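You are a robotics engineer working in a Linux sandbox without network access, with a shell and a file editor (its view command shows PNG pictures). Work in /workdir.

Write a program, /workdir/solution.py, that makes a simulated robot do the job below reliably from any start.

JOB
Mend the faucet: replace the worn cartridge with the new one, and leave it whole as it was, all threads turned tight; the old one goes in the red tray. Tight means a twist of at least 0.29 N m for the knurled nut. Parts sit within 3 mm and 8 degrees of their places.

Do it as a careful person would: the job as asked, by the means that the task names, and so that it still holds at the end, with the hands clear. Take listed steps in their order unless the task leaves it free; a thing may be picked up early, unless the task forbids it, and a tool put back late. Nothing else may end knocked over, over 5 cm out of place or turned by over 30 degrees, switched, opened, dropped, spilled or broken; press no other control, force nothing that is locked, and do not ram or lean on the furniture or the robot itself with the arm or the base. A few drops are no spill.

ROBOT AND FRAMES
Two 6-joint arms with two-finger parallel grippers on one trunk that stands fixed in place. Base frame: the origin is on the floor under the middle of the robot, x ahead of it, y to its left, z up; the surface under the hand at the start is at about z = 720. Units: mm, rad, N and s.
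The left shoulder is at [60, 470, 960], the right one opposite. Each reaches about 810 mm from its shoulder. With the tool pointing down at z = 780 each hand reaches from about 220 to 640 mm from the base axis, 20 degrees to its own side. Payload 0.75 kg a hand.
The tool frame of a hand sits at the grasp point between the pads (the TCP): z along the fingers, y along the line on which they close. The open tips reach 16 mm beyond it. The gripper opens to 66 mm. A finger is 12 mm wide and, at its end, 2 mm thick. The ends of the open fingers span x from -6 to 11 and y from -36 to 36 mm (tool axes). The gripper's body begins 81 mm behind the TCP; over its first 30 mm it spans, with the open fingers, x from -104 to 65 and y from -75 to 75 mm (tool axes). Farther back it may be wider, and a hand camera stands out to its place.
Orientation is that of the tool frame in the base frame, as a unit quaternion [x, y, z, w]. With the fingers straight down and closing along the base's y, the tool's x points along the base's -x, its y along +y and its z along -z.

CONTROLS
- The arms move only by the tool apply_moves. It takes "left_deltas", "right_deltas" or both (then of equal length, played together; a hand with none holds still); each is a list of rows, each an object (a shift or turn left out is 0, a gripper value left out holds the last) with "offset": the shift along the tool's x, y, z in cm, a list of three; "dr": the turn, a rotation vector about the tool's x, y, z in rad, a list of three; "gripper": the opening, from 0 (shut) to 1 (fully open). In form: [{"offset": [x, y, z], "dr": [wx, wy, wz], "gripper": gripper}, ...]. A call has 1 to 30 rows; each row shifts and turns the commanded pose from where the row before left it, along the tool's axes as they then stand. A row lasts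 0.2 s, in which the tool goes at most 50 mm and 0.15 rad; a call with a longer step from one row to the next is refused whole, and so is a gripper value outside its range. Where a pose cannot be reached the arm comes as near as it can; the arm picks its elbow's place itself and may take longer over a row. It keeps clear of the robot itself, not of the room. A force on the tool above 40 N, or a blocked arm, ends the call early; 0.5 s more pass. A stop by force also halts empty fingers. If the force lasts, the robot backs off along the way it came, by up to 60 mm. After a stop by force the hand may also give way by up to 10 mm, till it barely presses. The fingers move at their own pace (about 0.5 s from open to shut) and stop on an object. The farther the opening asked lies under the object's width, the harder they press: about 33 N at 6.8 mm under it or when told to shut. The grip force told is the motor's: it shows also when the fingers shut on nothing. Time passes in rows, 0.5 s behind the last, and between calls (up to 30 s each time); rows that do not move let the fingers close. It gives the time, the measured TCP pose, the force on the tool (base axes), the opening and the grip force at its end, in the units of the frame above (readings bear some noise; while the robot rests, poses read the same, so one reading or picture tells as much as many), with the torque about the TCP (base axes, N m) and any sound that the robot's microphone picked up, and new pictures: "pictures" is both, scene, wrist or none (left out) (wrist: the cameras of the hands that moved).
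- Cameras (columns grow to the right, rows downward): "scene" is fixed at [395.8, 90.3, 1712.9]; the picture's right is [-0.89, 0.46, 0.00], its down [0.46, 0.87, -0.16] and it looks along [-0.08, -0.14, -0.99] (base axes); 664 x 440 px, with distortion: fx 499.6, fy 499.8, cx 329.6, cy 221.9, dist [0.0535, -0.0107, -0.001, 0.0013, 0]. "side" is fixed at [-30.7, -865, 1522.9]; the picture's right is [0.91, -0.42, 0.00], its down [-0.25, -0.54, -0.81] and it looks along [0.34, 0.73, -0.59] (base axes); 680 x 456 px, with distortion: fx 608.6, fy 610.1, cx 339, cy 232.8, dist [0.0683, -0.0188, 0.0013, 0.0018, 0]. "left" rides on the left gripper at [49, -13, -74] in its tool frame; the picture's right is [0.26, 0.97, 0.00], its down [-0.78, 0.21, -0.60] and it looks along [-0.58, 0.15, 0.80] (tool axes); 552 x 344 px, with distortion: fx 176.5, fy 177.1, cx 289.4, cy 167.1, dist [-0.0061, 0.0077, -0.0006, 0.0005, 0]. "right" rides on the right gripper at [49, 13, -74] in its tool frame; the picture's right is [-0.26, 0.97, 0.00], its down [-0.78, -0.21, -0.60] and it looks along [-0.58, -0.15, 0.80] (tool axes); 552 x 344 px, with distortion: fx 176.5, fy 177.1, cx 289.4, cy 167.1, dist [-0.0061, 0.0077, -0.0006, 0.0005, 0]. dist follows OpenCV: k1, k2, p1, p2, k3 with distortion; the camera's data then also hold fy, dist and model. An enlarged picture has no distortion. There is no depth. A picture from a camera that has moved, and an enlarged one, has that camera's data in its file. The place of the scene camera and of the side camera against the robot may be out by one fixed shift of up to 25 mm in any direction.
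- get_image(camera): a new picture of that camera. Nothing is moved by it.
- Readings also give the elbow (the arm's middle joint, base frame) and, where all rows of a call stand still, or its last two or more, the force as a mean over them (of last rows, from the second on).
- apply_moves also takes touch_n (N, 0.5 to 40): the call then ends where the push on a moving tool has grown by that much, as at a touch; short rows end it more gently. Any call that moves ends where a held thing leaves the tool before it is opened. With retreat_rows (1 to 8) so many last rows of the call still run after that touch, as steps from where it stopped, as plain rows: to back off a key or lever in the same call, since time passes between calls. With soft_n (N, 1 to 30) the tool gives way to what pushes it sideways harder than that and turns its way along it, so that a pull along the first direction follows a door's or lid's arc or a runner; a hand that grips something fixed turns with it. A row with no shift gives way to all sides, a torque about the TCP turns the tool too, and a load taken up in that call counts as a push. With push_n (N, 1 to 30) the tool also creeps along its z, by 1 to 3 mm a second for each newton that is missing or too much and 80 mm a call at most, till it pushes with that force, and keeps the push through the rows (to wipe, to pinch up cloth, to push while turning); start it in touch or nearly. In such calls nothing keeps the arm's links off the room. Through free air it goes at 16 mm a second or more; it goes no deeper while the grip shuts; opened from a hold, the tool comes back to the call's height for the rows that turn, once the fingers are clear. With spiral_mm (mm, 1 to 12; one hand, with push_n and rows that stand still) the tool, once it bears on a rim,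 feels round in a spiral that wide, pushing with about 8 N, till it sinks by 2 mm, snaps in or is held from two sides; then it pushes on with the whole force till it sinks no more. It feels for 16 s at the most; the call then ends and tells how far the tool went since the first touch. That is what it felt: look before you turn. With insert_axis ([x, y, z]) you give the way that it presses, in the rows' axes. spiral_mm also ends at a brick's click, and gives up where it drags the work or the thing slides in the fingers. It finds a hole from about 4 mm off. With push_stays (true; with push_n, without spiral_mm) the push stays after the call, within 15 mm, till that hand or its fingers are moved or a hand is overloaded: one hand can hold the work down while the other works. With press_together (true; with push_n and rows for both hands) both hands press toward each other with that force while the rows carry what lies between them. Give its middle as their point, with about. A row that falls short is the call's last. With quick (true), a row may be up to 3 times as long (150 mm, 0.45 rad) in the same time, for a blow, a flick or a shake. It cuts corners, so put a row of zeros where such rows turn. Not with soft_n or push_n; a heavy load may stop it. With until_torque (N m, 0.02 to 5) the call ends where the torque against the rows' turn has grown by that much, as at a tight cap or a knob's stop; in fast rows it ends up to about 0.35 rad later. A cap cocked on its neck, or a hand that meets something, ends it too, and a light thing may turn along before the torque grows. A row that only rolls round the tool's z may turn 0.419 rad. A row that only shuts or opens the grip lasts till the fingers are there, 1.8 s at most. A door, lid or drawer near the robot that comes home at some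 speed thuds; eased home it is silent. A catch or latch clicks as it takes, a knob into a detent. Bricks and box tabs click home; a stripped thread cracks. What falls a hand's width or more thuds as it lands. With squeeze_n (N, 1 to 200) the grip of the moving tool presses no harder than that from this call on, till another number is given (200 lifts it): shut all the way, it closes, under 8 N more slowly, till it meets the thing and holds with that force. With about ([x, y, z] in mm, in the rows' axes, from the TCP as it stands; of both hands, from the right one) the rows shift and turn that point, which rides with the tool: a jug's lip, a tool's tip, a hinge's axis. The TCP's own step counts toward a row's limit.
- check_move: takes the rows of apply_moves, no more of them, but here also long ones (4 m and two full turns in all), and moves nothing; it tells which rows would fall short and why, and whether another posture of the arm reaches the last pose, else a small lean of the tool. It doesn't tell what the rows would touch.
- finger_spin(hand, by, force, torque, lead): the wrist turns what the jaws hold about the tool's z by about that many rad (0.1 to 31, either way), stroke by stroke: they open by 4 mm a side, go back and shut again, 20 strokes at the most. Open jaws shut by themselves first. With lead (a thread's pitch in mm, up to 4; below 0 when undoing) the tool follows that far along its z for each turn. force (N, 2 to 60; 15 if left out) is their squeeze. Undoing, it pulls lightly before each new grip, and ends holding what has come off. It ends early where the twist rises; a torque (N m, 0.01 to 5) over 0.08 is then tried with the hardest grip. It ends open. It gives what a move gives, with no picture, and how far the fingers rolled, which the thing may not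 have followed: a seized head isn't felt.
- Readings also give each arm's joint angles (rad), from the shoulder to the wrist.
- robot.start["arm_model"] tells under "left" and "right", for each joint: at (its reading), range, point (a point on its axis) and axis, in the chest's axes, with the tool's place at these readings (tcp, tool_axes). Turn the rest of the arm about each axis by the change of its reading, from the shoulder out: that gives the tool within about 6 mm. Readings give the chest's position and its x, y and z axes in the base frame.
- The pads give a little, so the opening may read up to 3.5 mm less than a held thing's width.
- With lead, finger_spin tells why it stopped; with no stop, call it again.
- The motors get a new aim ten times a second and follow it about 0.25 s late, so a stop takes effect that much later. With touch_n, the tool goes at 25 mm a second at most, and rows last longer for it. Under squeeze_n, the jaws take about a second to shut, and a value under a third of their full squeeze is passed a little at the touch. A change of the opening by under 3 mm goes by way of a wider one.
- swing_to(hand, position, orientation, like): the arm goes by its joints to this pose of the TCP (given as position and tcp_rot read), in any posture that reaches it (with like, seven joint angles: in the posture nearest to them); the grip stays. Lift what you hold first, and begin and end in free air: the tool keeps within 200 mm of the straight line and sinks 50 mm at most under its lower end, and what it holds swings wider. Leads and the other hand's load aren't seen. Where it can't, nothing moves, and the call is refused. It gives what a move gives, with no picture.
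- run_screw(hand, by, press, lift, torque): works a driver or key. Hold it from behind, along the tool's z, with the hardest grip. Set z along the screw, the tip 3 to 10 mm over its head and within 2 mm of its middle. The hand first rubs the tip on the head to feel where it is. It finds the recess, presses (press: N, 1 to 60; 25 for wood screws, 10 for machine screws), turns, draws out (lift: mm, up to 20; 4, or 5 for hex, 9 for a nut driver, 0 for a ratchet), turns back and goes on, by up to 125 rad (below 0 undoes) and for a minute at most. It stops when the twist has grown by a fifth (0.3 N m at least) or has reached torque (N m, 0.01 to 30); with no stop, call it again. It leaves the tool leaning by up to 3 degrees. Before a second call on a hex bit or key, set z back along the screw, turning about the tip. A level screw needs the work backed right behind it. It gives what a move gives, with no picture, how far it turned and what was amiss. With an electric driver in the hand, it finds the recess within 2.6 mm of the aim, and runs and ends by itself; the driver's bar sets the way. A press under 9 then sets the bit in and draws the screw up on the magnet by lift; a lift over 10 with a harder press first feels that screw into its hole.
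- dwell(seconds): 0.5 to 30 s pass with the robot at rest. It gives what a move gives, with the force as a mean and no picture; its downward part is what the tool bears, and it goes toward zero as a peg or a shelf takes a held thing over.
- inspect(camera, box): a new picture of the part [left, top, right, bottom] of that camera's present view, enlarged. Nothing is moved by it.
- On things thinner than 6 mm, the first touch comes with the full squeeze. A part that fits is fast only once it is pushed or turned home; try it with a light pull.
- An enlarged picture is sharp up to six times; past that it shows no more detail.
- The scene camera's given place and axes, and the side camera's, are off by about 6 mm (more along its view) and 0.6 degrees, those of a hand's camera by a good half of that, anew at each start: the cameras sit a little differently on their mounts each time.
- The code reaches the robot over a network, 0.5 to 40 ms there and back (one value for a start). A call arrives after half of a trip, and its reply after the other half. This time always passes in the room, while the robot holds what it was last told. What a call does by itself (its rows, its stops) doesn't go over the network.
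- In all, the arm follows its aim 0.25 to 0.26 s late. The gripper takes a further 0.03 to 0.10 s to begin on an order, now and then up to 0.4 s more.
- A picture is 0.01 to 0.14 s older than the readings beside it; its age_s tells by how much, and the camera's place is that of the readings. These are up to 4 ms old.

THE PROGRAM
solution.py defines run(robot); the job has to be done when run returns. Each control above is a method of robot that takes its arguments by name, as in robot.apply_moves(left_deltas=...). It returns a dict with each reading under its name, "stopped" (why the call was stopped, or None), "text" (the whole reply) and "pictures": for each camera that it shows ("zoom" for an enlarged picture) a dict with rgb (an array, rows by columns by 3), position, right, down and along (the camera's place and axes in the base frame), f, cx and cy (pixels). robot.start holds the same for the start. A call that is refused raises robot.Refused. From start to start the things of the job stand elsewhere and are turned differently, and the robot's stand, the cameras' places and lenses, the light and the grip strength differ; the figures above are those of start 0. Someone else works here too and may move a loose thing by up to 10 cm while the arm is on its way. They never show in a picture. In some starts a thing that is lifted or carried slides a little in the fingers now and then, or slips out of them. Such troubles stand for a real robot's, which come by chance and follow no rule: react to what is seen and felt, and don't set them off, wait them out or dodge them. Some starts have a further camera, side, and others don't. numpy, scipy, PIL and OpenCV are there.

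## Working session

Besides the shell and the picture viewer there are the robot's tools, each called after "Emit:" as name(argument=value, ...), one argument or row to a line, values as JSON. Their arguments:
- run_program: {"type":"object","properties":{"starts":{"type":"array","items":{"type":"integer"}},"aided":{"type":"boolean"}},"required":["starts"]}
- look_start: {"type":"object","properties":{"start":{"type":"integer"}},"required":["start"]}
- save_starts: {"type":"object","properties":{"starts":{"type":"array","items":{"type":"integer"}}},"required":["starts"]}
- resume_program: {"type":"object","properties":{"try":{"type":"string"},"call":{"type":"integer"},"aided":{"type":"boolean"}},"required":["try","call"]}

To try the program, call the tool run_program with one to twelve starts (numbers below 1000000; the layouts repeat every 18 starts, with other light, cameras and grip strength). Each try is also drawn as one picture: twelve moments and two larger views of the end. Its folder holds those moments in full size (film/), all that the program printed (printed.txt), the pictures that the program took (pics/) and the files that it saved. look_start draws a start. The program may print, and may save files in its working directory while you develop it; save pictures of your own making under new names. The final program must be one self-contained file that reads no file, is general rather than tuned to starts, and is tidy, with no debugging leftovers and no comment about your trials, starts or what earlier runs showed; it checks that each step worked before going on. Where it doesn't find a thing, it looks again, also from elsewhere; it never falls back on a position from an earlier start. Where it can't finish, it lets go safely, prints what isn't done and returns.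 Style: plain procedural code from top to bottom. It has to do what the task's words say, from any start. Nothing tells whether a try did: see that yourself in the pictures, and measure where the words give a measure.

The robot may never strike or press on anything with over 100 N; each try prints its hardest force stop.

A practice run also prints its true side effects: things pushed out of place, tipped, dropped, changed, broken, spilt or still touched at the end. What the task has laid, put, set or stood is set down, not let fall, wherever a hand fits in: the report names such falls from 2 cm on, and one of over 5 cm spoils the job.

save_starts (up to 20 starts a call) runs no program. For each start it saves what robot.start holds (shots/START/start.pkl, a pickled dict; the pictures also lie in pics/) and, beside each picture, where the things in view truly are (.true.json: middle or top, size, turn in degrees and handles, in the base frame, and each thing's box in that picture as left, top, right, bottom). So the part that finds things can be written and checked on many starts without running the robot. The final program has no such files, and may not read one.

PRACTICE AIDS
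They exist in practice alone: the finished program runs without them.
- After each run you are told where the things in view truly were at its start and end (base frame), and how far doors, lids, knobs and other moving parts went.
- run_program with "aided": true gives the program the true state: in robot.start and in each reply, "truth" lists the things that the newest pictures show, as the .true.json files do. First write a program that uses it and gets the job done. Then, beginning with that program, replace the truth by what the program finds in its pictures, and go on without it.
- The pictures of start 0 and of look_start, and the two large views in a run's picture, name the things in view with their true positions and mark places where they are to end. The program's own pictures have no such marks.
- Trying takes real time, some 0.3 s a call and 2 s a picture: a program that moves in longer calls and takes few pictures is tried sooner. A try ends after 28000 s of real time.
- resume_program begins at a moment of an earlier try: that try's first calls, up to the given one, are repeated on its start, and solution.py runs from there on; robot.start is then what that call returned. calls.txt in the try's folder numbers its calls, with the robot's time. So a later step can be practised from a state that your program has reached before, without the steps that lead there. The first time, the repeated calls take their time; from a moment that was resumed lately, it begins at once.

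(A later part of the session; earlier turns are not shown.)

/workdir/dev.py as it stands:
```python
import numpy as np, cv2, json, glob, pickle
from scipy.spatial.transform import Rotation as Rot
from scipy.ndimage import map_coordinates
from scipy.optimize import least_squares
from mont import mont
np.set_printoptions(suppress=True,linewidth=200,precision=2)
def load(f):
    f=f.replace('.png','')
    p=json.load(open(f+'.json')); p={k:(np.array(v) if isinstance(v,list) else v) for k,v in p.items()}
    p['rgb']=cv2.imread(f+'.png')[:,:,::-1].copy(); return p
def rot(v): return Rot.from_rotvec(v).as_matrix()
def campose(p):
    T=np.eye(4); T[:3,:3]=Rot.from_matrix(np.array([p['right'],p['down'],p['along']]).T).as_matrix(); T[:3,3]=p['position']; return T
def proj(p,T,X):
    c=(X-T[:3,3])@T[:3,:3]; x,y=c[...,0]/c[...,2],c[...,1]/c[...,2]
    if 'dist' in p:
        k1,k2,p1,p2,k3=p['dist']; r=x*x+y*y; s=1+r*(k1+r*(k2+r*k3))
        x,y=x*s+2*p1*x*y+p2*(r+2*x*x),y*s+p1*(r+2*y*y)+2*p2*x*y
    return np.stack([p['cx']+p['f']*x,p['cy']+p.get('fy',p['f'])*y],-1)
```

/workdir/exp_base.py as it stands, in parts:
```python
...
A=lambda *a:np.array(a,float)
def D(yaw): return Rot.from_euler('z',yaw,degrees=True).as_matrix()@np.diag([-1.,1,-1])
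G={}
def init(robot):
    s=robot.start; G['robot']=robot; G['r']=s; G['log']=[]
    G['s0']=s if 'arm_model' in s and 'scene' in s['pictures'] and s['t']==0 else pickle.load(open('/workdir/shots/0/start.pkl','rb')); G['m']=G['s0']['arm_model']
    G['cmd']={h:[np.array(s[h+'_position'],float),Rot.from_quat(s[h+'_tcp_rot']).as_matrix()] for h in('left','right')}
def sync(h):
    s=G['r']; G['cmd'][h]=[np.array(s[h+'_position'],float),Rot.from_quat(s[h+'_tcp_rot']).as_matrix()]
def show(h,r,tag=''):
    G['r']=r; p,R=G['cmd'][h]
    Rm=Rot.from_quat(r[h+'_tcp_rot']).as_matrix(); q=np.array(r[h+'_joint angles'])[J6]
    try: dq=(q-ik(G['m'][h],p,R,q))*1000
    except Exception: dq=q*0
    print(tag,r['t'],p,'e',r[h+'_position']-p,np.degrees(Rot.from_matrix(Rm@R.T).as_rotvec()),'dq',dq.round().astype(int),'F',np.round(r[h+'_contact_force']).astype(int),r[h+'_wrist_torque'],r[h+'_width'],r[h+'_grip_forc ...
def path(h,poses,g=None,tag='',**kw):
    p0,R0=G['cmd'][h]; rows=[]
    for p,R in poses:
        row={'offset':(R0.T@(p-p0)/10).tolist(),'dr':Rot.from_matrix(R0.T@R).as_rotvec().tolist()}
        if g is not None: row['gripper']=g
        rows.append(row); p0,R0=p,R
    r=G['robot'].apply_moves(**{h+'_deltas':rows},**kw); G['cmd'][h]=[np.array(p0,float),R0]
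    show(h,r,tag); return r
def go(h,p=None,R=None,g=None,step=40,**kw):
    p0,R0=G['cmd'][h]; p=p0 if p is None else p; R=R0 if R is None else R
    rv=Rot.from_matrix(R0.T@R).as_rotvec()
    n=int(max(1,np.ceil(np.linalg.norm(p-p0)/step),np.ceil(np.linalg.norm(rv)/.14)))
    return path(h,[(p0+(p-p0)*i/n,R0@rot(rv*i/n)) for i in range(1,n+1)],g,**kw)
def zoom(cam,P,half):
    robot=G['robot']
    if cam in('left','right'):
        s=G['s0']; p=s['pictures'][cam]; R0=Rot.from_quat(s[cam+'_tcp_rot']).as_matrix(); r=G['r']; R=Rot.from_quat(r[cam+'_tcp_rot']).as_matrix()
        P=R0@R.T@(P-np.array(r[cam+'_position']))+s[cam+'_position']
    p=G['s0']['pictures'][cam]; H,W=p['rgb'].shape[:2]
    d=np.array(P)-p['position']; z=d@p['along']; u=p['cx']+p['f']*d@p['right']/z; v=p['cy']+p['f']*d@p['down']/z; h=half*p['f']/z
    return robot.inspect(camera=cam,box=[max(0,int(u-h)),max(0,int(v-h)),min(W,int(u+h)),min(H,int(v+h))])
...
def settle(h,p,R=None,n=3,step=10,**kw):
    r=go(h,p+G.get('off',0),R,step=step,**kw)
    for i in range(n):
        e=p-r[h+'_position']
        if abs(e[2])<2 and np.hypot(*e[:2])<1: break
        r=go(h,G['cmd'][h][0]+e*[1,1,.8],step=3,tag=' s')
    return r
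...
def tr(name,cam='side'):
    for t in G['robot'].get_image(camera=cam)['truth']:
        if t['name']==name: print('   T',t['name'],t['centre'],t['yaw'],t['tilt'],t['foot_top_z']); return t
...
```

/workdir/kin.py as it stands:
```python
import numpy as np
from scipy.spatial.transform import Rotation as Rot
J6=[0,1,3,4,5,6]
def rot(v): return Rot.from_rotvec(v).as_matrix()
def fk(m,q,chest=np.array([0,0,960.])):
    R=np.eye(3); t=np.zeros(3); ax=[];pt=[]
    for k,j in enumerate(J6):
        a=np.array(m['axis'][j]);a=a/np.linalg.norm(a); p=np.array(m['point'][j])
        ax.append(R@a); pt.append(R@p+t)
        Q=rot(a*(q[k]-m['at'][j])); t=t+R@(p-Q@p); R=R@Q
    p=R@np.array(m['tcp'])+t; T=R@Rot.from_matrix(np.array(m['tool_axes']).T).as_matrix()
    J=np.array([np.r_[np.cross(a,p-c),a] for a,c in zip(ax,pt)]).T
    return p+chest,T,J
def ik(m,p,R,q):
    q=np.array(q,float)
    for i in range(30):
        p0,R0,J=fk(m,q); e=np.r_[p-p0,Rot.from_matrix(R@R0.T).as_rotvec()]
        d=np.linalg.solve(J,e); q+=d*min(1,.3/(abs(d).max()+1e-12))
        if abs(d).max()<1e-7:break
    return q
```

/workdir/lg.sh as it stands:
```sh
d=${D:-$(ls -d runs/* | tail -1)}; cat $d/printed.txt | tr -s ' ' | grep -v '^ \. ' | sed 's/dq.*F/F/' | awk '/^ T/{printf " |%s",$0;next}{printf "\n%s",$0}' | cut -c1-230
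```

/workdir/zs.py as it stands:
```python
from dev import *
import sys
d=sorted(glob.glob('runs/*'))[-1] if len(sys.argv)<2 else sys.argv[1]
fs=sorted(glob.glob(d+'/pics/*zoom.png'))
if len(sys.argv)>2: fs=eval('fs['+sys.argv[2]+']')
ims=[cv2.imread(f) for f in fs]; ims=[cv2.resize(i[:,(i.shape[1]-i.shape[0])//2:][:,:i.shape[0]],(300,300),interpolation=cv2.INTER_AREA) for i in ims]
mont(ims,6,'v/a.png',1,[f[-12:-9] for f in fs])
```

```bash
cd /workdir; bash lg.sh | grep -v '^ *$\|^left\|^chest'
```

```text
 298.8 [444.9 -94.5 831.6] e [0.5 4.2 3.4] [ 0.3 -0. 0. ] F [-3 -1 5] [0.43, -0.4, -0.02] 44.1 32.9 
 299.9 [444.9 -94.5 831.6] e [-1.2 0.8 -2.8] [-0.4 0.9 0. ] F [4 2 4] [0.23, -0.22, -0.06] 66.1 0.0  | T knurled nut [444.0, -88.0, 828.0] 91.0 0 [814.0, 842.0]
 301.0 [446.5 -89. 838. ] e [-2. -3.9 -8.2] [-0.9 1.6 -0.2] F [-19 -19 0] [0.22, -0.26, 0.02] 66.1 0.0 
turn 302.6 [446.5 -89. 838. ] e [-2.2 -3.4 -7.9] [-1.1 1.5 -0.7] F [-6 -6 2] [-0.24, 0.09, 0.0] 66.1 0.0 
 304.0 [446.5 -89. 838. ] e [-2.2 -3.1 -7.8] [-1.1 1.5 -0.2] F [-16 -15 1] [0.12, -0.39, -0.01] 44.5 32.3  | T knurled nut [444.0, -88.0, 828.0] 91.0 0 [814.0, 842.0]
 305.3 [446.5 -89. 828. ] e [-1.9 -3. 2. ] [-1. 1.5 -0.2] F [-6 -4 14] [-0.43, 0.32, 0.06] 44.5 33.4  | T knurled nut [444.0, -88.0, 828.0] 91.0 0 [814.0, 842.0]
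turn 311.3 [446.5 -89. 828. ] e [-0.9 -3.8 -1.2] [-0.9 1.7 0.4] F [-6 -8 10] [0.39, 0.13, 0.02] 44.1 32.0  | T knurled nut [444.0, -88.0, 827.0] 129.0 0 [813.0, 841.0]
 312.2 [446.5 -89. 828. ] e [-0.3 -1.3 -3.2] [-0.6 1.2 -0.1] F [-1 0 5] [-0.11, 0.24, -0.01] 59.3 0.1 
turn 315.7 [446.5 -89. 828. ] e [-1.3 -2. -6.7] [-0.6 1.4 -0.9] F [ 8 10 5] [-0.14, 0.27, 0.01] 59.3 0.0 
 317.1 [446.5 -89. 828. ] e [-1.2 -2.6 -7.1] [-0.9 1.3 0.8] F [1 1 3] [-0.2, 0.04, 0.28] 49.0 33.0  | T knurled nut [444.0, -88.0, 827.0] 129.0 0 [813.0, 841.0]
turn 319.7 [446.5 -89. 828. ] e [ 22.4 -30.9 -5.2] [ -4.2 -6. -112.6] F [5 5 1] [-0.04, -0.04, -0.05] 0.0 24.7 stopped in row 7 (right hand): the held thing left the tool; the commanded pose is now the measured one [('stopped in r
t: 319.7
right_position: [468.9, -119.9, 822.8]
right_tcp_rot: [0.907, -0.418, 0.007, 0.042]
right_contact_force: [4.9, 4.6, 0.7]
right_wrist_torque: [-0.04, -0.04, -0.05]
right_width: 0.0
right_grip_force: 24.7
right_joint angles: [0.724, 0.857, 0.0, 1.018, -0.047, 1.337, -1.541]
right_elbow: [259.0, -293.9, 1111.0]
right joints allow a turn about the tool's z of: [4.538, -1.396]
stopped in row 7 (right hand): the held thing left the tool; the commanded pose is now the measured one
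 320.4 [ 468.9 -119.9 822.8] e [-0.2 -0.1 -0.2] [ 0.1 -0.1 -0.9] F [13 11 1] [-0.26, 0.19, 0.04] 0.0 24.6  | T knurled nut [437.0, -92.0, 827.0] 169.0 0 [813.0, 841.0] | T spare faucet [442.0, -37.0, 770.0] -96.0 0 [720.0, 820.0]
 321.2 [ 468.9 -119.9 822.8] e [-0.2 -0.2 -0.3] [ 0.1 -0.1 -1.8] F [11 9 1] [0.19, 0.01, 0.06] 0.0 24.3  | T knurled nut [437.0, -92.0, 827.0] 169.0 0 [813.0, 841.0] | T spare faucet [442.0, -37.0, 770.0] -96.0 0 [720.0, 820.0]
 321.9 [ 468.9 -119.9 822.8] e [-0.2 -0.9 -0.4] [-0.1 -0.2 -3.2] F [-2 -2 -2] [0.34, -0.18, 0.06] 0.0 24.7  | T knurled nut [437.0, -92.0, 827.0] 169.0 0 [813.0, 841.0] | T spare faucet [442.0, -37.0, 770.0] -96.0 0 [720.0, 820.0]
 322.7 [ 468.9 -119.9 822.8] e [-0.2 -1.1 -0.4] [-0.1 -0.3 -4. ] F [ 0 -2 -1] [0.37, -0.14, 0.04] 0.0 24.7  | T knurled nut [437.0, -92.0, 827.0] 169.0 0 [813.0, 841.0] | T spare faucet [442.0, -37.0, 770.0] -96.0 0 [720.0, 820.0]
 323.4 [ 468.9 -119.9 822.8] e [-0.2 -1.7 -0.2] [-0.2 -0.3 -5.5] F [3 0 1] [0.37, -0.18, 0.08] 0.0 24.8  | T knurled nut [437.0, -92.0, 827.0] 169.0 0 [813.0, 841.0] | T spare faucet [442.0, -37.0, 770.0] -96.0 0 [720.0, 820.0]
 324.2 [ 468.9 -119.9 822.8] e [-0.2 -2. -0.1] [-0.3 -0.4 -6.4] F [ 0 -2 -1] [0.34, -0.16, 0.12] 0.0 24.2  | T knurled nut [437.0, -92.0, 827.0] 169.0 0 [813.0, 841.0] | T spare faucet [442.0, -37.0, 770.0] -96.0 0 [720.0, 820.0]
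 334.7 [ 468.9 -119.9 822.8] e [-0.3 -2.1 0. ] [-0.3 -0.4 -6.8] F [ 0 0 -2] [0.03, -0.06, 0.05] 0.0 24.6 
```

```bash
cd /workdir; cat kin.py exp_base.py > solution.py; cat >> solution.py <<'E'
def run(robot):
    robot.start.update(robot.dwell(seconds=.5))
    init(robot); h='right'
    Q=rot(np.radians([1.6,-1.,-3.3])).T; R=Q@D(90)
    G['cmd'][h]=[A(444.9,-94.5,816.6),R]
    Q=rot(np.radians([.7,-1.,0]))@Q
    C=lambda:G['cmd'][h][0]
    def turn(a,b,step=15,**kw):
        n=int(np.ceil(abs(b-a)/step)); p=C()
        return path(h,[(p,Q@D(a+(b-a)*i/n)) for i in range(1,n+1)],tag='turn',**kw)
    go(h,C()+Z*15,step=4); go(h,g=1); tr('knurled nut')
    go(h,A(447.5,-88,843),Q@D(90),step=4)
    for k in range(5):
        turn(90 if k==0 else -120,200,22); go(h,g=0); tr('knurled nut')
        if k==0: go(h,C()-Z*8,step=3); tr('knurled nut')
        r=turn(200,-120,12,until_torque=.2); tr('knurled nut')
        if r['stopped']: print(r['text']); break
        if k==0: go(h,C()+Z*8,step=3)
        go(h,g=.9)
    sync(h); tr('spare faucet')
    for k in range(12):
        r=robot.apply_moves(right_deltas=[{'dr':[0,0,.02]}]); show(h,r); tr('knurled nut'); tr('spare faucet')
    show(h,robot.dwell(seconds=10))
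    print('\n'*300+' '*3000)
E
```

```text
(no output)
```

Emit:
resume_program(
  try="011_start0",
  call=320,
  aided=true,
)

```text
start 0: the program ran to its end; ended at 371 s after 69 calls; force stops 0; side effects: mx nut is still touched; picture: runs/013_start0/film.png
truly, at the start (base frame, mm): new cartridge middle [328.0, -149.0, 758.0], turned -115.0 degrees; faucet handle middle [445.0, -52.0, 862.0], turned -90.0 degrees; dome cover middle [445.0, -86.0, 826.0], turned -90.0 degrees; scrap top [351.0, 254.0, 724.0], turned -74.0 degrees; white tray middle [371.0, -336.0, 728.0], turned -87.0 degrees; spare faucet middle [445.0, -30.0, 770.0], turned -90.0 degrees; red tray middle [351.0, 254.0, 728.0], turned -74.0 degrees; faucet leaflet middle [693.0, -21.0, 853.0], turned -79.0 degrees
truly, at the end (base frame, mm): new cartridge middle [443.0, -88.0, 824.0], turned -89.0 degrees; pressure ring middle [444.0, -87.0, 828.0], turned -91.0 degrees; faucet handle middle [489.0, -206.0, 737.0], turned -91.0 degrees; knurled nut middle [444.0, -88.0, 824.0], turned 66.0 degrees; dome cover middle [408.0, -220.0, 739.0], turned -90.0 degrees; worn cartridge middle [295.0, -54.0, 758.0], turned -90.0 degrees; scrap top [351.0, 254.0, 724.0], turned -74.0 degrees; spare faucet middle [445.0, -32.0, 770.0], turned -91.0 degrees; faucet leaflet middle [693.0, -21.0, 853.0], turned -79.0 degrees; white tray middle [357.0, -337.0, 728.0], turned -87.0 degrees; red tray middle [351.0, 254.0, 728.0], turned -74.0 degrees; side rail middle [440.0, 561.0, 742.0], turned 0.0 degrees; side rail middle [440.0, 615.0, 742.0], turned 0.0 degrees; post cap middle [305.0, 682.0, 737.0], turned -90.0 degrees; post cap middle [353.0, 682.0, 737.0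], turned -90.0 degrees
```

```bash
cd /workdir; bash lg.sh | grep -v '^ *$\|^left\|^chest\|^right_' | tail -n +5
```

```text
 304.2 [447.5 -88. 843. ] e [-2.2 -3.8 -9.8] [-1.3 1.7 -0.2] F [-15 -14 0] [0.18, -0.29, 0.0] 44.5 33.3  | T knurled nut [444.0, -88.0, 828.0] 91.0 0 [814.0, 842.0]
 305.3 [447.5 -88. 835. ] e [-1.7 -3.2 -1.8] [-1.1 1.5 -0.3] F [-15 -13 7] [-0.34, 0.17, 0.02] 44.5 33.5  | T knurled nut [444.0, -87.0, 828.0] 91.0 0 [814.0, 842.0]
turn 311.2 [447.5 -88. 835. ] e [-1.5 -3.6 -4.2] [-1. 1.6 0.5] F [2 1 9] [-0.21, 0.35, 0.1] 44.1 32.7  | T knurled nut [444.0, -88.0, 827.0] 130.0 0 [813.0, 841.0]
 312.4 [447.5 -88. 843. ] e [ -1.6 -3.6 -12.1] [-1. 1.6 0.3] F [-14 -14 -1] [0.26, -0.48, 0.1] 44.1 32.3 
 313.5 [447.5 -88. 843. ] e [ -2.2 -4.2 -12. ] [-1.2 1.8 -0.1] F [-12 -12 0] [0.33, -0.2, 0.06] 59.3 0.0 
turn 317.0 [447.5 -88. 843. ] e [ -3.1 -4.2 -11.6] [-1.4 1.9 -0.8] F [-9 -8 0] [-0.05, -0.07, 0.05] 59.3 0.0 
 318.4 [447.5 -88. 843. ] e [ -3.1 -4. -11.6] [-1.4 1.9 -0.2] F [-1 -1 2] [-0.05, 0.27, -0.13] 44.1 32.9  | T knurled nut [444.0, -88.0, 827.0] 130.0 0 [813.0, 841.0]
turn 327.2 [447.5 -88. 843. ] e [ -2.3 -5.1 -12.8] [-1.5 2.2 0.4] F [-6 -7 0] [0.46, 0.2, 0.04] 44.1 33.1  | T knurled nut [444.0, -88.0, 826.0] 172.0 0 [812.0, 840.0]
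 328.1 [447.5 -88. 843. ] e [ -2.4 -4.7 -12.6] [-1.5 2.2 0. ] F [-12 -11 -2] [0.2, -0.2, 0.05] 59.3 0.1 
turn 331.6 [447.5 -88. 843. ] e [ -2.2 -3.7 -12.4] [-1.4 1.9 -0.8] F [-4 -4 0] [0.0, -0.11, -0.01] 59.3 0.0 
 333.1 [447.5 -88. 843. ] e [ -2.1 -3.8 -12.5] [-1.6 1.9 -0.5] F [2 0 2] [0.07, 0.28, -0.13] 44.5 33.0  | T knurled nut [444.0, -88.0, 826.0] 171.0 0 [812.0, 840.0]
turn 339.8 [447.5 -88. 843. ] e [ -1.3 -3.7 -13. ] [-1.1 1.9 0.6] F [15 14 5] [-0.13, 0.47, 0.04] 44.1 32.0  | T knurled nut [444.0, -88.0, 824.0] -144.0 0 [810.0, 838.0]
 340.7 [447.5 -88. 843. ] e [ -1.3 -3.6 -13.3] [-1.1 1.9 0. ] F [10 10 2] [-0.21, 0.24, 0.02] 59.3 0.0 
turn 344.2 [447.5 -88. 843. ] e [ -2.3 -3.7 -12.5] [-1.5 2. -0.7] F [-4 -5 0] [-0.23, 0.1, -0.01] 59.3 0.1 
 345.7 [447.5 -88. 843. ] e [ -1.1 -3.3 -12.8] [-1.4 1.7 -0.1] F [1 0 2] [-0.05, 0.22, 0.02] 44.5 33.2  | T knurled nut [444.0, -88.0, 824.0] -144.0 0 [810.0, 838.0]
turn 351.1 [447.5 -88. 843. ] e [ -2. -4.2 -13.4] [ 2.5 5. 174.5] F [8 8 4] [-0.42, 0.07, -0.32] 44.1 31.6 stopped in row 13 (right hand): the torque grew by the amount asked; the commanded pose is now the measured one [('stopped 
t: 351.1
right joints allow a turn about the tool's z of: [3.316, -2.793]
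stopped in row 13 (right hand): the torque grew by the amount asked; the commanded pose is now the measured one | T spare faucet [445.0, -32.0, 770.0] -91.0 0 [720.0, 820.0]
 351.9 [445.5 -92.2 829.6] e [0. 0.1 0.1] [-0.1 0.1 0.2] F [-4 -5 -2] [0.23, -0.31, -0.04] 44.1 31.5  | T knurled nut [444.0, -88.0, 824.0] 74.0 0 [810.0, 838.0] | T spare faucet [445.0, -32.0, 770.0] -91.0 0 [720.0, 820.0]
 352.6 [445.5 -92.2 829.6] e [0. 0.1 0.1] [-0.1 0.1 0.2] F [-5 -6 -2] [0.3, -0.26, 0.25] 44.1 31.6  | T knurled nut [444.0, -88.0, 824.0] 74.0 0 [810.0, 838.0] | T spare faucet [445.0, -32.0, 770.0] -91.0 0 [720.0, 820.0]
 353.4 [445.5 -92.2 829.6] e [0. 0.1 0.1] [-0. -0. -1.] F [5 5 0] [0.08, 0.0, 0.34] 44.1 31.9  | T knurled nut [444.0, -88.0, 824.0] 73.0 0 [810.0, 838.0] | T spare faucet [445.0, -32.0, 770.0] -91.0 0 [720.0, 820.0]
 354.2 [445.5 -92.2 829.6] e [0. 0.1 0.1] [-0. -0. -1.9] F [11 9 2] [-0.1, 0.33, 0.33] 44.1 31.8  | T knurled nut [444.0, -88.0, 824.0] 72.0 0 [810.0, 838.0] | T spare faucet [445.0, -32.0, 770.0] -91.0 0 [720.0, 820.0]
 354.9 [445.5 -92.2 829.6] e [0. 0.1 0.1] [-0.1 -0.1 -3.1] F [8 5 1] [-0.07, 0.2, 0.41] 44.1 31.8  | T knurled nut [444.0, -88.0, 824.0] 71.0 0 [810.0, 838.0] | T spare faucet [445.0, -32.0, 770.0] -91.0 0 [720.0, 820.0]
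 355.7 [445.5 -92.2 829.6] e [0. 0.1 0.1] [-0.2 -0.1 -4.1] F [-4 -6 -2] [0.16, -0.07, 0.42] 44.1 31.8  | T knurled nut [444.0, -88.0, 824.0] 70.0 0 [810.0, 838.0] | T spare faucet [445.0, -32.0, 770.0] -91.0 0 [720.0, 820.0]
 356.4 [445.5 -92.2 829.6] e [0. 0.2 0.1] [-0.2 -0.2 -5.2] F [-7 -8 0] [0.1, -0.01, 0.41] 44.1 31.5  | T knurled nut [444.0, -88.0, 824.0] 70.0 0 [810.0, 838.0] | T spare faucet [445.0, -32.0, 770.0] -91.0 0 [720.0, 820.0]
 357.2 [445.5 -92.2 829.6] e [0.1 0.2 0. ] [-0.2 -0.2 -6.2] F [8 7 3] [-0.17, 0.33, 0.44] 44.1 31.7  | T knurled nut [444.0, -88.0, 824.0] 69.0 0 [810.0, 838.0] | T spare faucet [445.0, -32.0, 770.0] -91.0 0 [720.0, 820.0]
 357.9 [445.5 -92.2 829.6] e [0.2 0.4 0.1] [-0.2 -0.3 -7.1] F [-9 -9 0] [0.23, -0.23, 0.47] 44.1 31.3  | T knurled nut [444.0, -88.0, 824.0] 69.0 0 [810.0, 838.0] | T spare faucet [445.0, -32.0, 770.0] -91.0 0 [720.0, 820.0]
 358.7 [445.5 -92.2 829.6] e [0.1 0.3 0. ] [-0.3 -0.4 -8.3] F [6 4 0] [-0.03, 0.19, 0.45] 44.1 31.6  | T knurled nut [444.0, -88.0, 824.0] 68.0 0 [810.0, 838.0] | T spare faucet [445.0, -32.0, 770.0] -91.0 0 [720.0, 820.0]
 359.4 [445.5 -92.2 829.6] e [0.2 0.3 0. ] [-0.3 -0.4 -9.3] F [8 6 1] [-0.15, 0.31, 0.52] 44.1 31.1  | T knurled nut [444.0, -88.0, 824.0] 67.0 0 [810.0, 838.0] | T spare faucet [445.0, -32.0, 770.0] -91.0 0 [720.0, 820.0]
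 360.2 [445.5 -92.2 829.6] e [0.2 0.3 0. ] [ -0.3 -0.5 -10.2] F [2 2 0] [0.05, 0.05, 0.52] 44.1 31.3  | T knurled nut [444.0, -88.0, 824.0] 67.0 0 [810.0, 838.0] | T spare faucet [445.0, -32.0, 770.0] -91.0 0 [720.0, 820.0]
 370.8 [445.5 -92.2 829.6] e [0.1 0.3 0. ] [ -0.3 -0.5 -11.3] F [2 1 0] [-0.03, 0.06, 0.26] 44.1 31.3 
```

```bash
cd /workdir; tail -1 runs/013_start0/calls.txt; cat kin.py exp_base.py > solution.py; cat >> solution.py <<'E'
def run(robot):
    robot.start.update(robot.dwell(seconds=.5))
    init(robot); h='right'
    Q=rot(np.radians([1.6,-1.,-3.3])).T; R=Q@D(90)
    C=lambda:G['cmd'][h][0]
    for k in range(5):
        r=robot.apply_moves(right_deltas=[{'dr':[0,0,.03]}]*3); show(h,r); tr('knurled nut'); tr('spare faucet')
    sync(h); go(h,g=1); go(h,C()+Z*100,step=15); go(h,None,R)
    def mount(name,p,dy,zc,push):
        go(h,A(p[0],p[1],900),R); settle(h,p,R,n=1); go(h,g=0); tr(name)
        go(h,A(p[0],p[1],940),R); go(h,A(447,-90,920),R,step=15); t=tr(name); c=A(*tr('new cartridge')['centre'][:2],0)+[1,0,0]
        if 'handle' in name: c[1]+=34
        off=np.array(G['r'][h+'_position'])-t['centre']
        settle(h,c+A(0,dy,zc)+off,R,step=3,n=1); t=tr(name); zoom('side',A(445,-86,850),45); zoom('right',A(445,-86,850),55)
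        r=robot.apply_moves(right_deltas=[{}]*3,push_n=push,spiral_mm=4); show(h,r); sync(h); print(r['text'].split('chest axes')[1]); tr(name)
        zoom('side',A(445,-86,850),45); zoom('right',A(445,-86,850),55)
        go(h,g=1); tr(name); go(h,C()+Z*80,step=15); tr(name)
    mount('dome cover',A(410,-221,750),2,848,15)
    mount('faucet handle',A(491,-241,744),2,884,15)
    print('\n'*300+' '*3000)
E
```

```text
389 370.8 s dwell
```

Emit:
resume_program(
  try="013_start0",
  call=389,
  aided=true,
)

```text
start 0: the program ran to its end; ended at 456 s after 63 calls; force stops 0; side effects: none; picture: runs/014_start0/film.png
truly, at the start (base frame, mm): new cartridge middle [328.0, -149.0, 758.0], turned -115.0 degrees; faucet handle middle [445.0, -52.0, 862.0], turned -90.0 degrees; dome cover middle [445.0, -86.0, 826.0], turned -90.0 degrees; scrap top [351.0, 254.0, 724.0], turned -74.0 degrees; white tray middle [371.0, -336.0, 728.0], turned -87.0 degrees; spare faucet middle [445.0, -30.0, 770.0], turned -90.0 degrees; red tray middle [351.0, 254.0, 728.0], turned -74.0 degrees; faucet leaflet middle [693.0, -21.0, 853.0], turned -79.0 degrees
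truly, at the end (base frame, mm): faucet handle middle [413.0, -62.0, 752.0], turned 112.0 degrees; knurled nut middle [444.0, -88.0, 824.0], turned 61.0 degrees; dome cover middle [458.0, -87.0, 848.0], turned -95.0 degrees; worn cartridge middle [295.0, -54.0, 758.0], turned -90.0 degrees; scrap top [351.0, 254.0, 724.0], turned -74.0 degrees; spare faucet middle [445.0, -32.0, 770.0], turned -91.0 degrees; faucet leaflet middle [693.0, -21.0, 853.0], turned -79.0 degrees; red tray middle [351.0, 254.0, 728.0], turned -74.0 degrees; white tray middle [357.0, -337.0, 728.0], turned -87.0 degrees; side rail middle [440.0, 561.0, 742.0], turned 0.0 degrees; side rail middle [440.0, 615.0, 742.0], turned 0.0 degrees; post cap middle [305.0, 682.0, 737.0], turned -90.0 degrees; post cap middle [353.0, 682.0, 737.0], turned -90.0 degrees
```

```bash
cd /workdir; bash lg.sh | grep -v '^ *$\|^left\|^chest\|^right_' ; python3 zs.py
```

```text
 372.9 [445.5 -91.9 829.8] e [ 0. -0.1 0. ] [-0.2 -0.1 -3.5] F [4 3 2] [0.08, 0.05, 0.67] 44.1 31.8  | T knurled nut [444.0, -88.0, 824.0] 64.0 0 [810.0, 838.0] | T spare faucet [445.0, -32.0, 770.0] -91.0 0 [720.0, 820.0]
 374.0 [445.5 -91.9 829.8] e [-0.1 -0.1 -0.1] [-0.3 -0.3 -8.5] F [8 6 2] [0.0, 0.19, 0.81] 44.5 33.4  | T knurled nut [444.0, -88.0, 824.0] 62.0 0 [810.0, 838.0] | T spare faucet [445.0, -32.0, 770.0] -91.0 0 [720.0, 820.0]
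 375.2 [445.5 -91.9 829.8] e [-1.6 -0.8 -0.1] [ -0.8 -0.3 -14.1] F [-5 -5 1] [0.26, -0.24, 0.7] 44.5 32.9  | T knurled nut [444.0, -88.0, 824.0] 62.0 0 [810.0, 838.0] | T spare faucet [445.0, -32.0, 770.0] -91.0 0 [720.0, 820.0]
 376.3 [445.5 -91.9 829.8] e [-3.5 -1.1 -0.3] [ -1.3 -0.1 -19.5] F [-8 -7 2] [0.49, -0.08, 0.56] 44.1 31.3  | T knurled nut [444.0, -88.0, 824.0] 62.0 0 [810.0, 838.0] | T spare faucet [445.0, -32.0, 770.0] -91.0 0 [720.0, 820.0]
 377.5 [445.5 -91.9 829.8] e [-4.4 -1.1 -0.1] [ -1.6 -0.2 -23.3] F [-5 -4 7] [0.36, -0.14, 0.86] 43.7 30.8  | T knurled nut [444.0, -88.0, 824.0] 61.0 0 [810.0, 838.0] | T spare faucet [445.0, -32.0, 770.0] -91.0 0 [720.0, 820.0]
 378.9 [441.1 -93. 829.7] e [-0.4 -0.1 0. ] [-0.1 0.1 0. ] F [-3 -4 1] [-0.02, 0.08, 0.01] 65.7 0.1 
 380.8 [441.1 -93. 929.7] e [ 2. 0.7 -18.8] [-1.5 1.4 -0.2] F [-3 -3 -9] [0.25, -0.19, -0.03] 65.7 0.0 
 383.1 [441.1 -93. 929.7] e [ 4.1 1.4 -13.7] [-0.9 0.8 -0.5] F [24 24 3] [-0.15, 0.27, -0.07] 65.7 0.1 
 384.4 [ 410. -221. 900.] e [ 3.2 5.2 -9.7] [-0.2 0.6 -0.1] F [16 11 -1] [-0.08, 0.27, -0.05] 65.7 0.1 
 387.9 [ 410. -221. 750.] e [7.3 5.7 9.6] [ 0.9 -0.9 -0.1] F [3 1 5] [-0.13, 0.32, -0.04] 65.7 0.1 
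 s 389.5 [ 402.7 -226.7 742.3] e [6.9 5.9 8.2] [ 0.9 -0.9 0.1] F [4 4 4] [-0.14, 0.32, -0.08] 65.7 0.0 
 390.9 [ 402.7 -226.7 742.3] e [6.6 5.5 7.7] [ 1. -0.8 0.1] F [7 6 6] [-0.34, 0.04, 0.13] 48.3 32.5  | T dome cover [409.0, -220.0, 740.0] -90.0 0 [720.0, 759.0]
 392.4 [ 410. -221. 940.] e [ 1. -0.5 -12.3] [-0.5 1.3 -0.3] F [-2 -1 -8] [0.12, -0.21, -0.01] 48.3 32.8 
 395.1 [447. -90. 920.] e [ 5. -2.4 6.9] [ 0.4 -0.3 -0.1] F [-18 -19 -5] [0.12, -0.23, 0.05] 48.3 32.4  | T dome cover [450.0, -91.0, 917.0] -90.0 1 [897.0, 937.0] | T new cartridge [443.0, -87.0, 824.0] -89.0 0 [786.0, 862.0]
 399.9 [446. -86.4 857.9] e [7.6 3.2 9.9] [ 0.8 -0.8 -0.1] F [5 4 6] [-0.16, 0.31, 0.01] 48.3 32.5 
 s 401.2 [438.4 -89.6 850. ] e [13.7 5.6 17.3] [ 1.7 -2.2 -0. ] F [23 20 14] [-0.26, 0.33, 0.06] 48.3 33.1  | T dome cover [451.0, -82.0, 858.0] -90.0 1 [837.0, 878.0]
 418.0 [438.4 -89.6 850. ] e [15.6 1.8 16.3] [ 2.2 -1. -0.8] F [-2 2 8] [0.58, -0.04, -0.02] 48.3 32.7 [('the right tool went since the first touch', [1.9, -4.1, -0.8])]
: [[1.0, 0.0, 0.0001], [0.0, 1.0, -0.0001], [-0.0001, 0.0001, 1.0]] | T dome cover [452.0, -86.0, 857.0] -91.0 0 [837.0, 877.0]
 418.9 [454. -87.8 866.3] e [ 2.1 -5.5 -4.6] [-1.1 0.2 -0.4] F [2 2 4] [0.32, -0.18, 0.04] 66.1 0.1  | T dome cover [458.0, -84.0, 849.0] -91.0 36 [815.0, 883.0]
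 420.7 [454. -87.8 946.3] e [ -0.9 -9.8 -34.5] [-3.6 2.7 0.5] F [-3 -2 -9] [0.21, -0.23, -0.03] 66.1 0.0  | T dome cover [457.0, -87.0, 849.0] -95.0 32 [817.0, 881.0]
 422.2 [ 491. -241. 900.] e [ -0.5 -4. -18.5] [-2.3 2.3 0.6] F [21 12 -2] [-0.06, 0.35, -0.04] 66.1 0.2 
 425.9 [ 491. -241. 744.] e [ 3. -7.3 -0.4] [-1.2 0.1 1. ] F [5 3 5] [-0.07, 0.34, -0.04] 66.1 0.1 
 s 427.0 [ 488. -233.7 744.3] e [ 3.4 -9.8 -1.4] [-1.1 0.2 0.7] F [2 0 5] [-0.05, 0.17, 0.01] 66.1 0.1 
 428.5 [ 488. -233.7 744.3] e [ 2.5 -10.2 -2.9] [-1.4 0.3 0.7] F [2 0 6] [-0.03, 0.22, -0.06] 41.8 33.7  | T faucet handle [490.0, -206.0, 737.0] -90.0 1 [720.0, 755.0]
 430.0 [ 491. -241. 940.] e [ -3.9 -6.4 -26.6] [-2.8 2.7 0.7] F [-2 -1 -9] [0.03, -0.24, 0.02] 41.8 32.6 
 432.7 [447. -90. 920.] e [ 1.8 -8.7 -10.6] [-2.1 0.7 0.8] F [-20 -22 -7] [0.1, -0.29, 0.08] 41.8 33.2  | T faucet handle [446.0, -60.0, 905.0] -90.0 1 [887.0, 924.0] | T new cartridge [443.0, -87.0, 824.0] -89.0 0 [786.0, 862.0]
 435.5 [446.8 -89.7 888.4] e [ 5.2 -5. 6.7] [-0.7 -0.8 0.7] F [15 14 18] [-0.13, 0.28, 0.0] 41.8 33.0 
 s 436.6 [441.6 -84.7 883. ] e [10.7 -9.6 11.7] [-0.5 -1.5 0.2] F [16 12 22] [-0.1, 0.26, -0.01] 41.8 32.8  | T faucet handle [450.0, -56.0, 892.0] -90.0 2 [873.0, 912.0]
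 453.4 [441.6 -84.7 883. ] e [ 11.3 -14.4 12.3] [-0.3 -0.5 0.8] F [-6 -4 5] [0.57, -0.26, -0.02] 41.8 33.3 [('the right tool went since the first touch', [0.8, -4.8, 0.6])]
: [[1.0, 0.0, 0.0001], [0.0, 1.0, -0.0001], [-0.0001, 0.0001, 1.0]] | T faucet handle [451.0, -60.0, 891.0] -90.0 3 [871.0, 911.0]
 454.3 [452.9 -99.1 895.3] e [-1.8 -4.2 -7.7] [-1.3 1.3 0.1] F [-15 -13 -1] [0.29, -0.18, -0.01] 65.7 0.1 [('heard', 'thud')] | T faucet handle [409.0, -61.0, 758.0] 119.0 100 [727.0, 788.0]
 456.1 [452.9 -99.1 975.3] e [ 0.1 -3.6 -10.8] [-1.8 1.6 -0. ] F [-21 -20 -8] [0.27, -0.14, -0.03] 65.7 0.1  | T faucet handle [413.0, -62.0, 752.0] 112.0 89 [721.0, 782.0]
```

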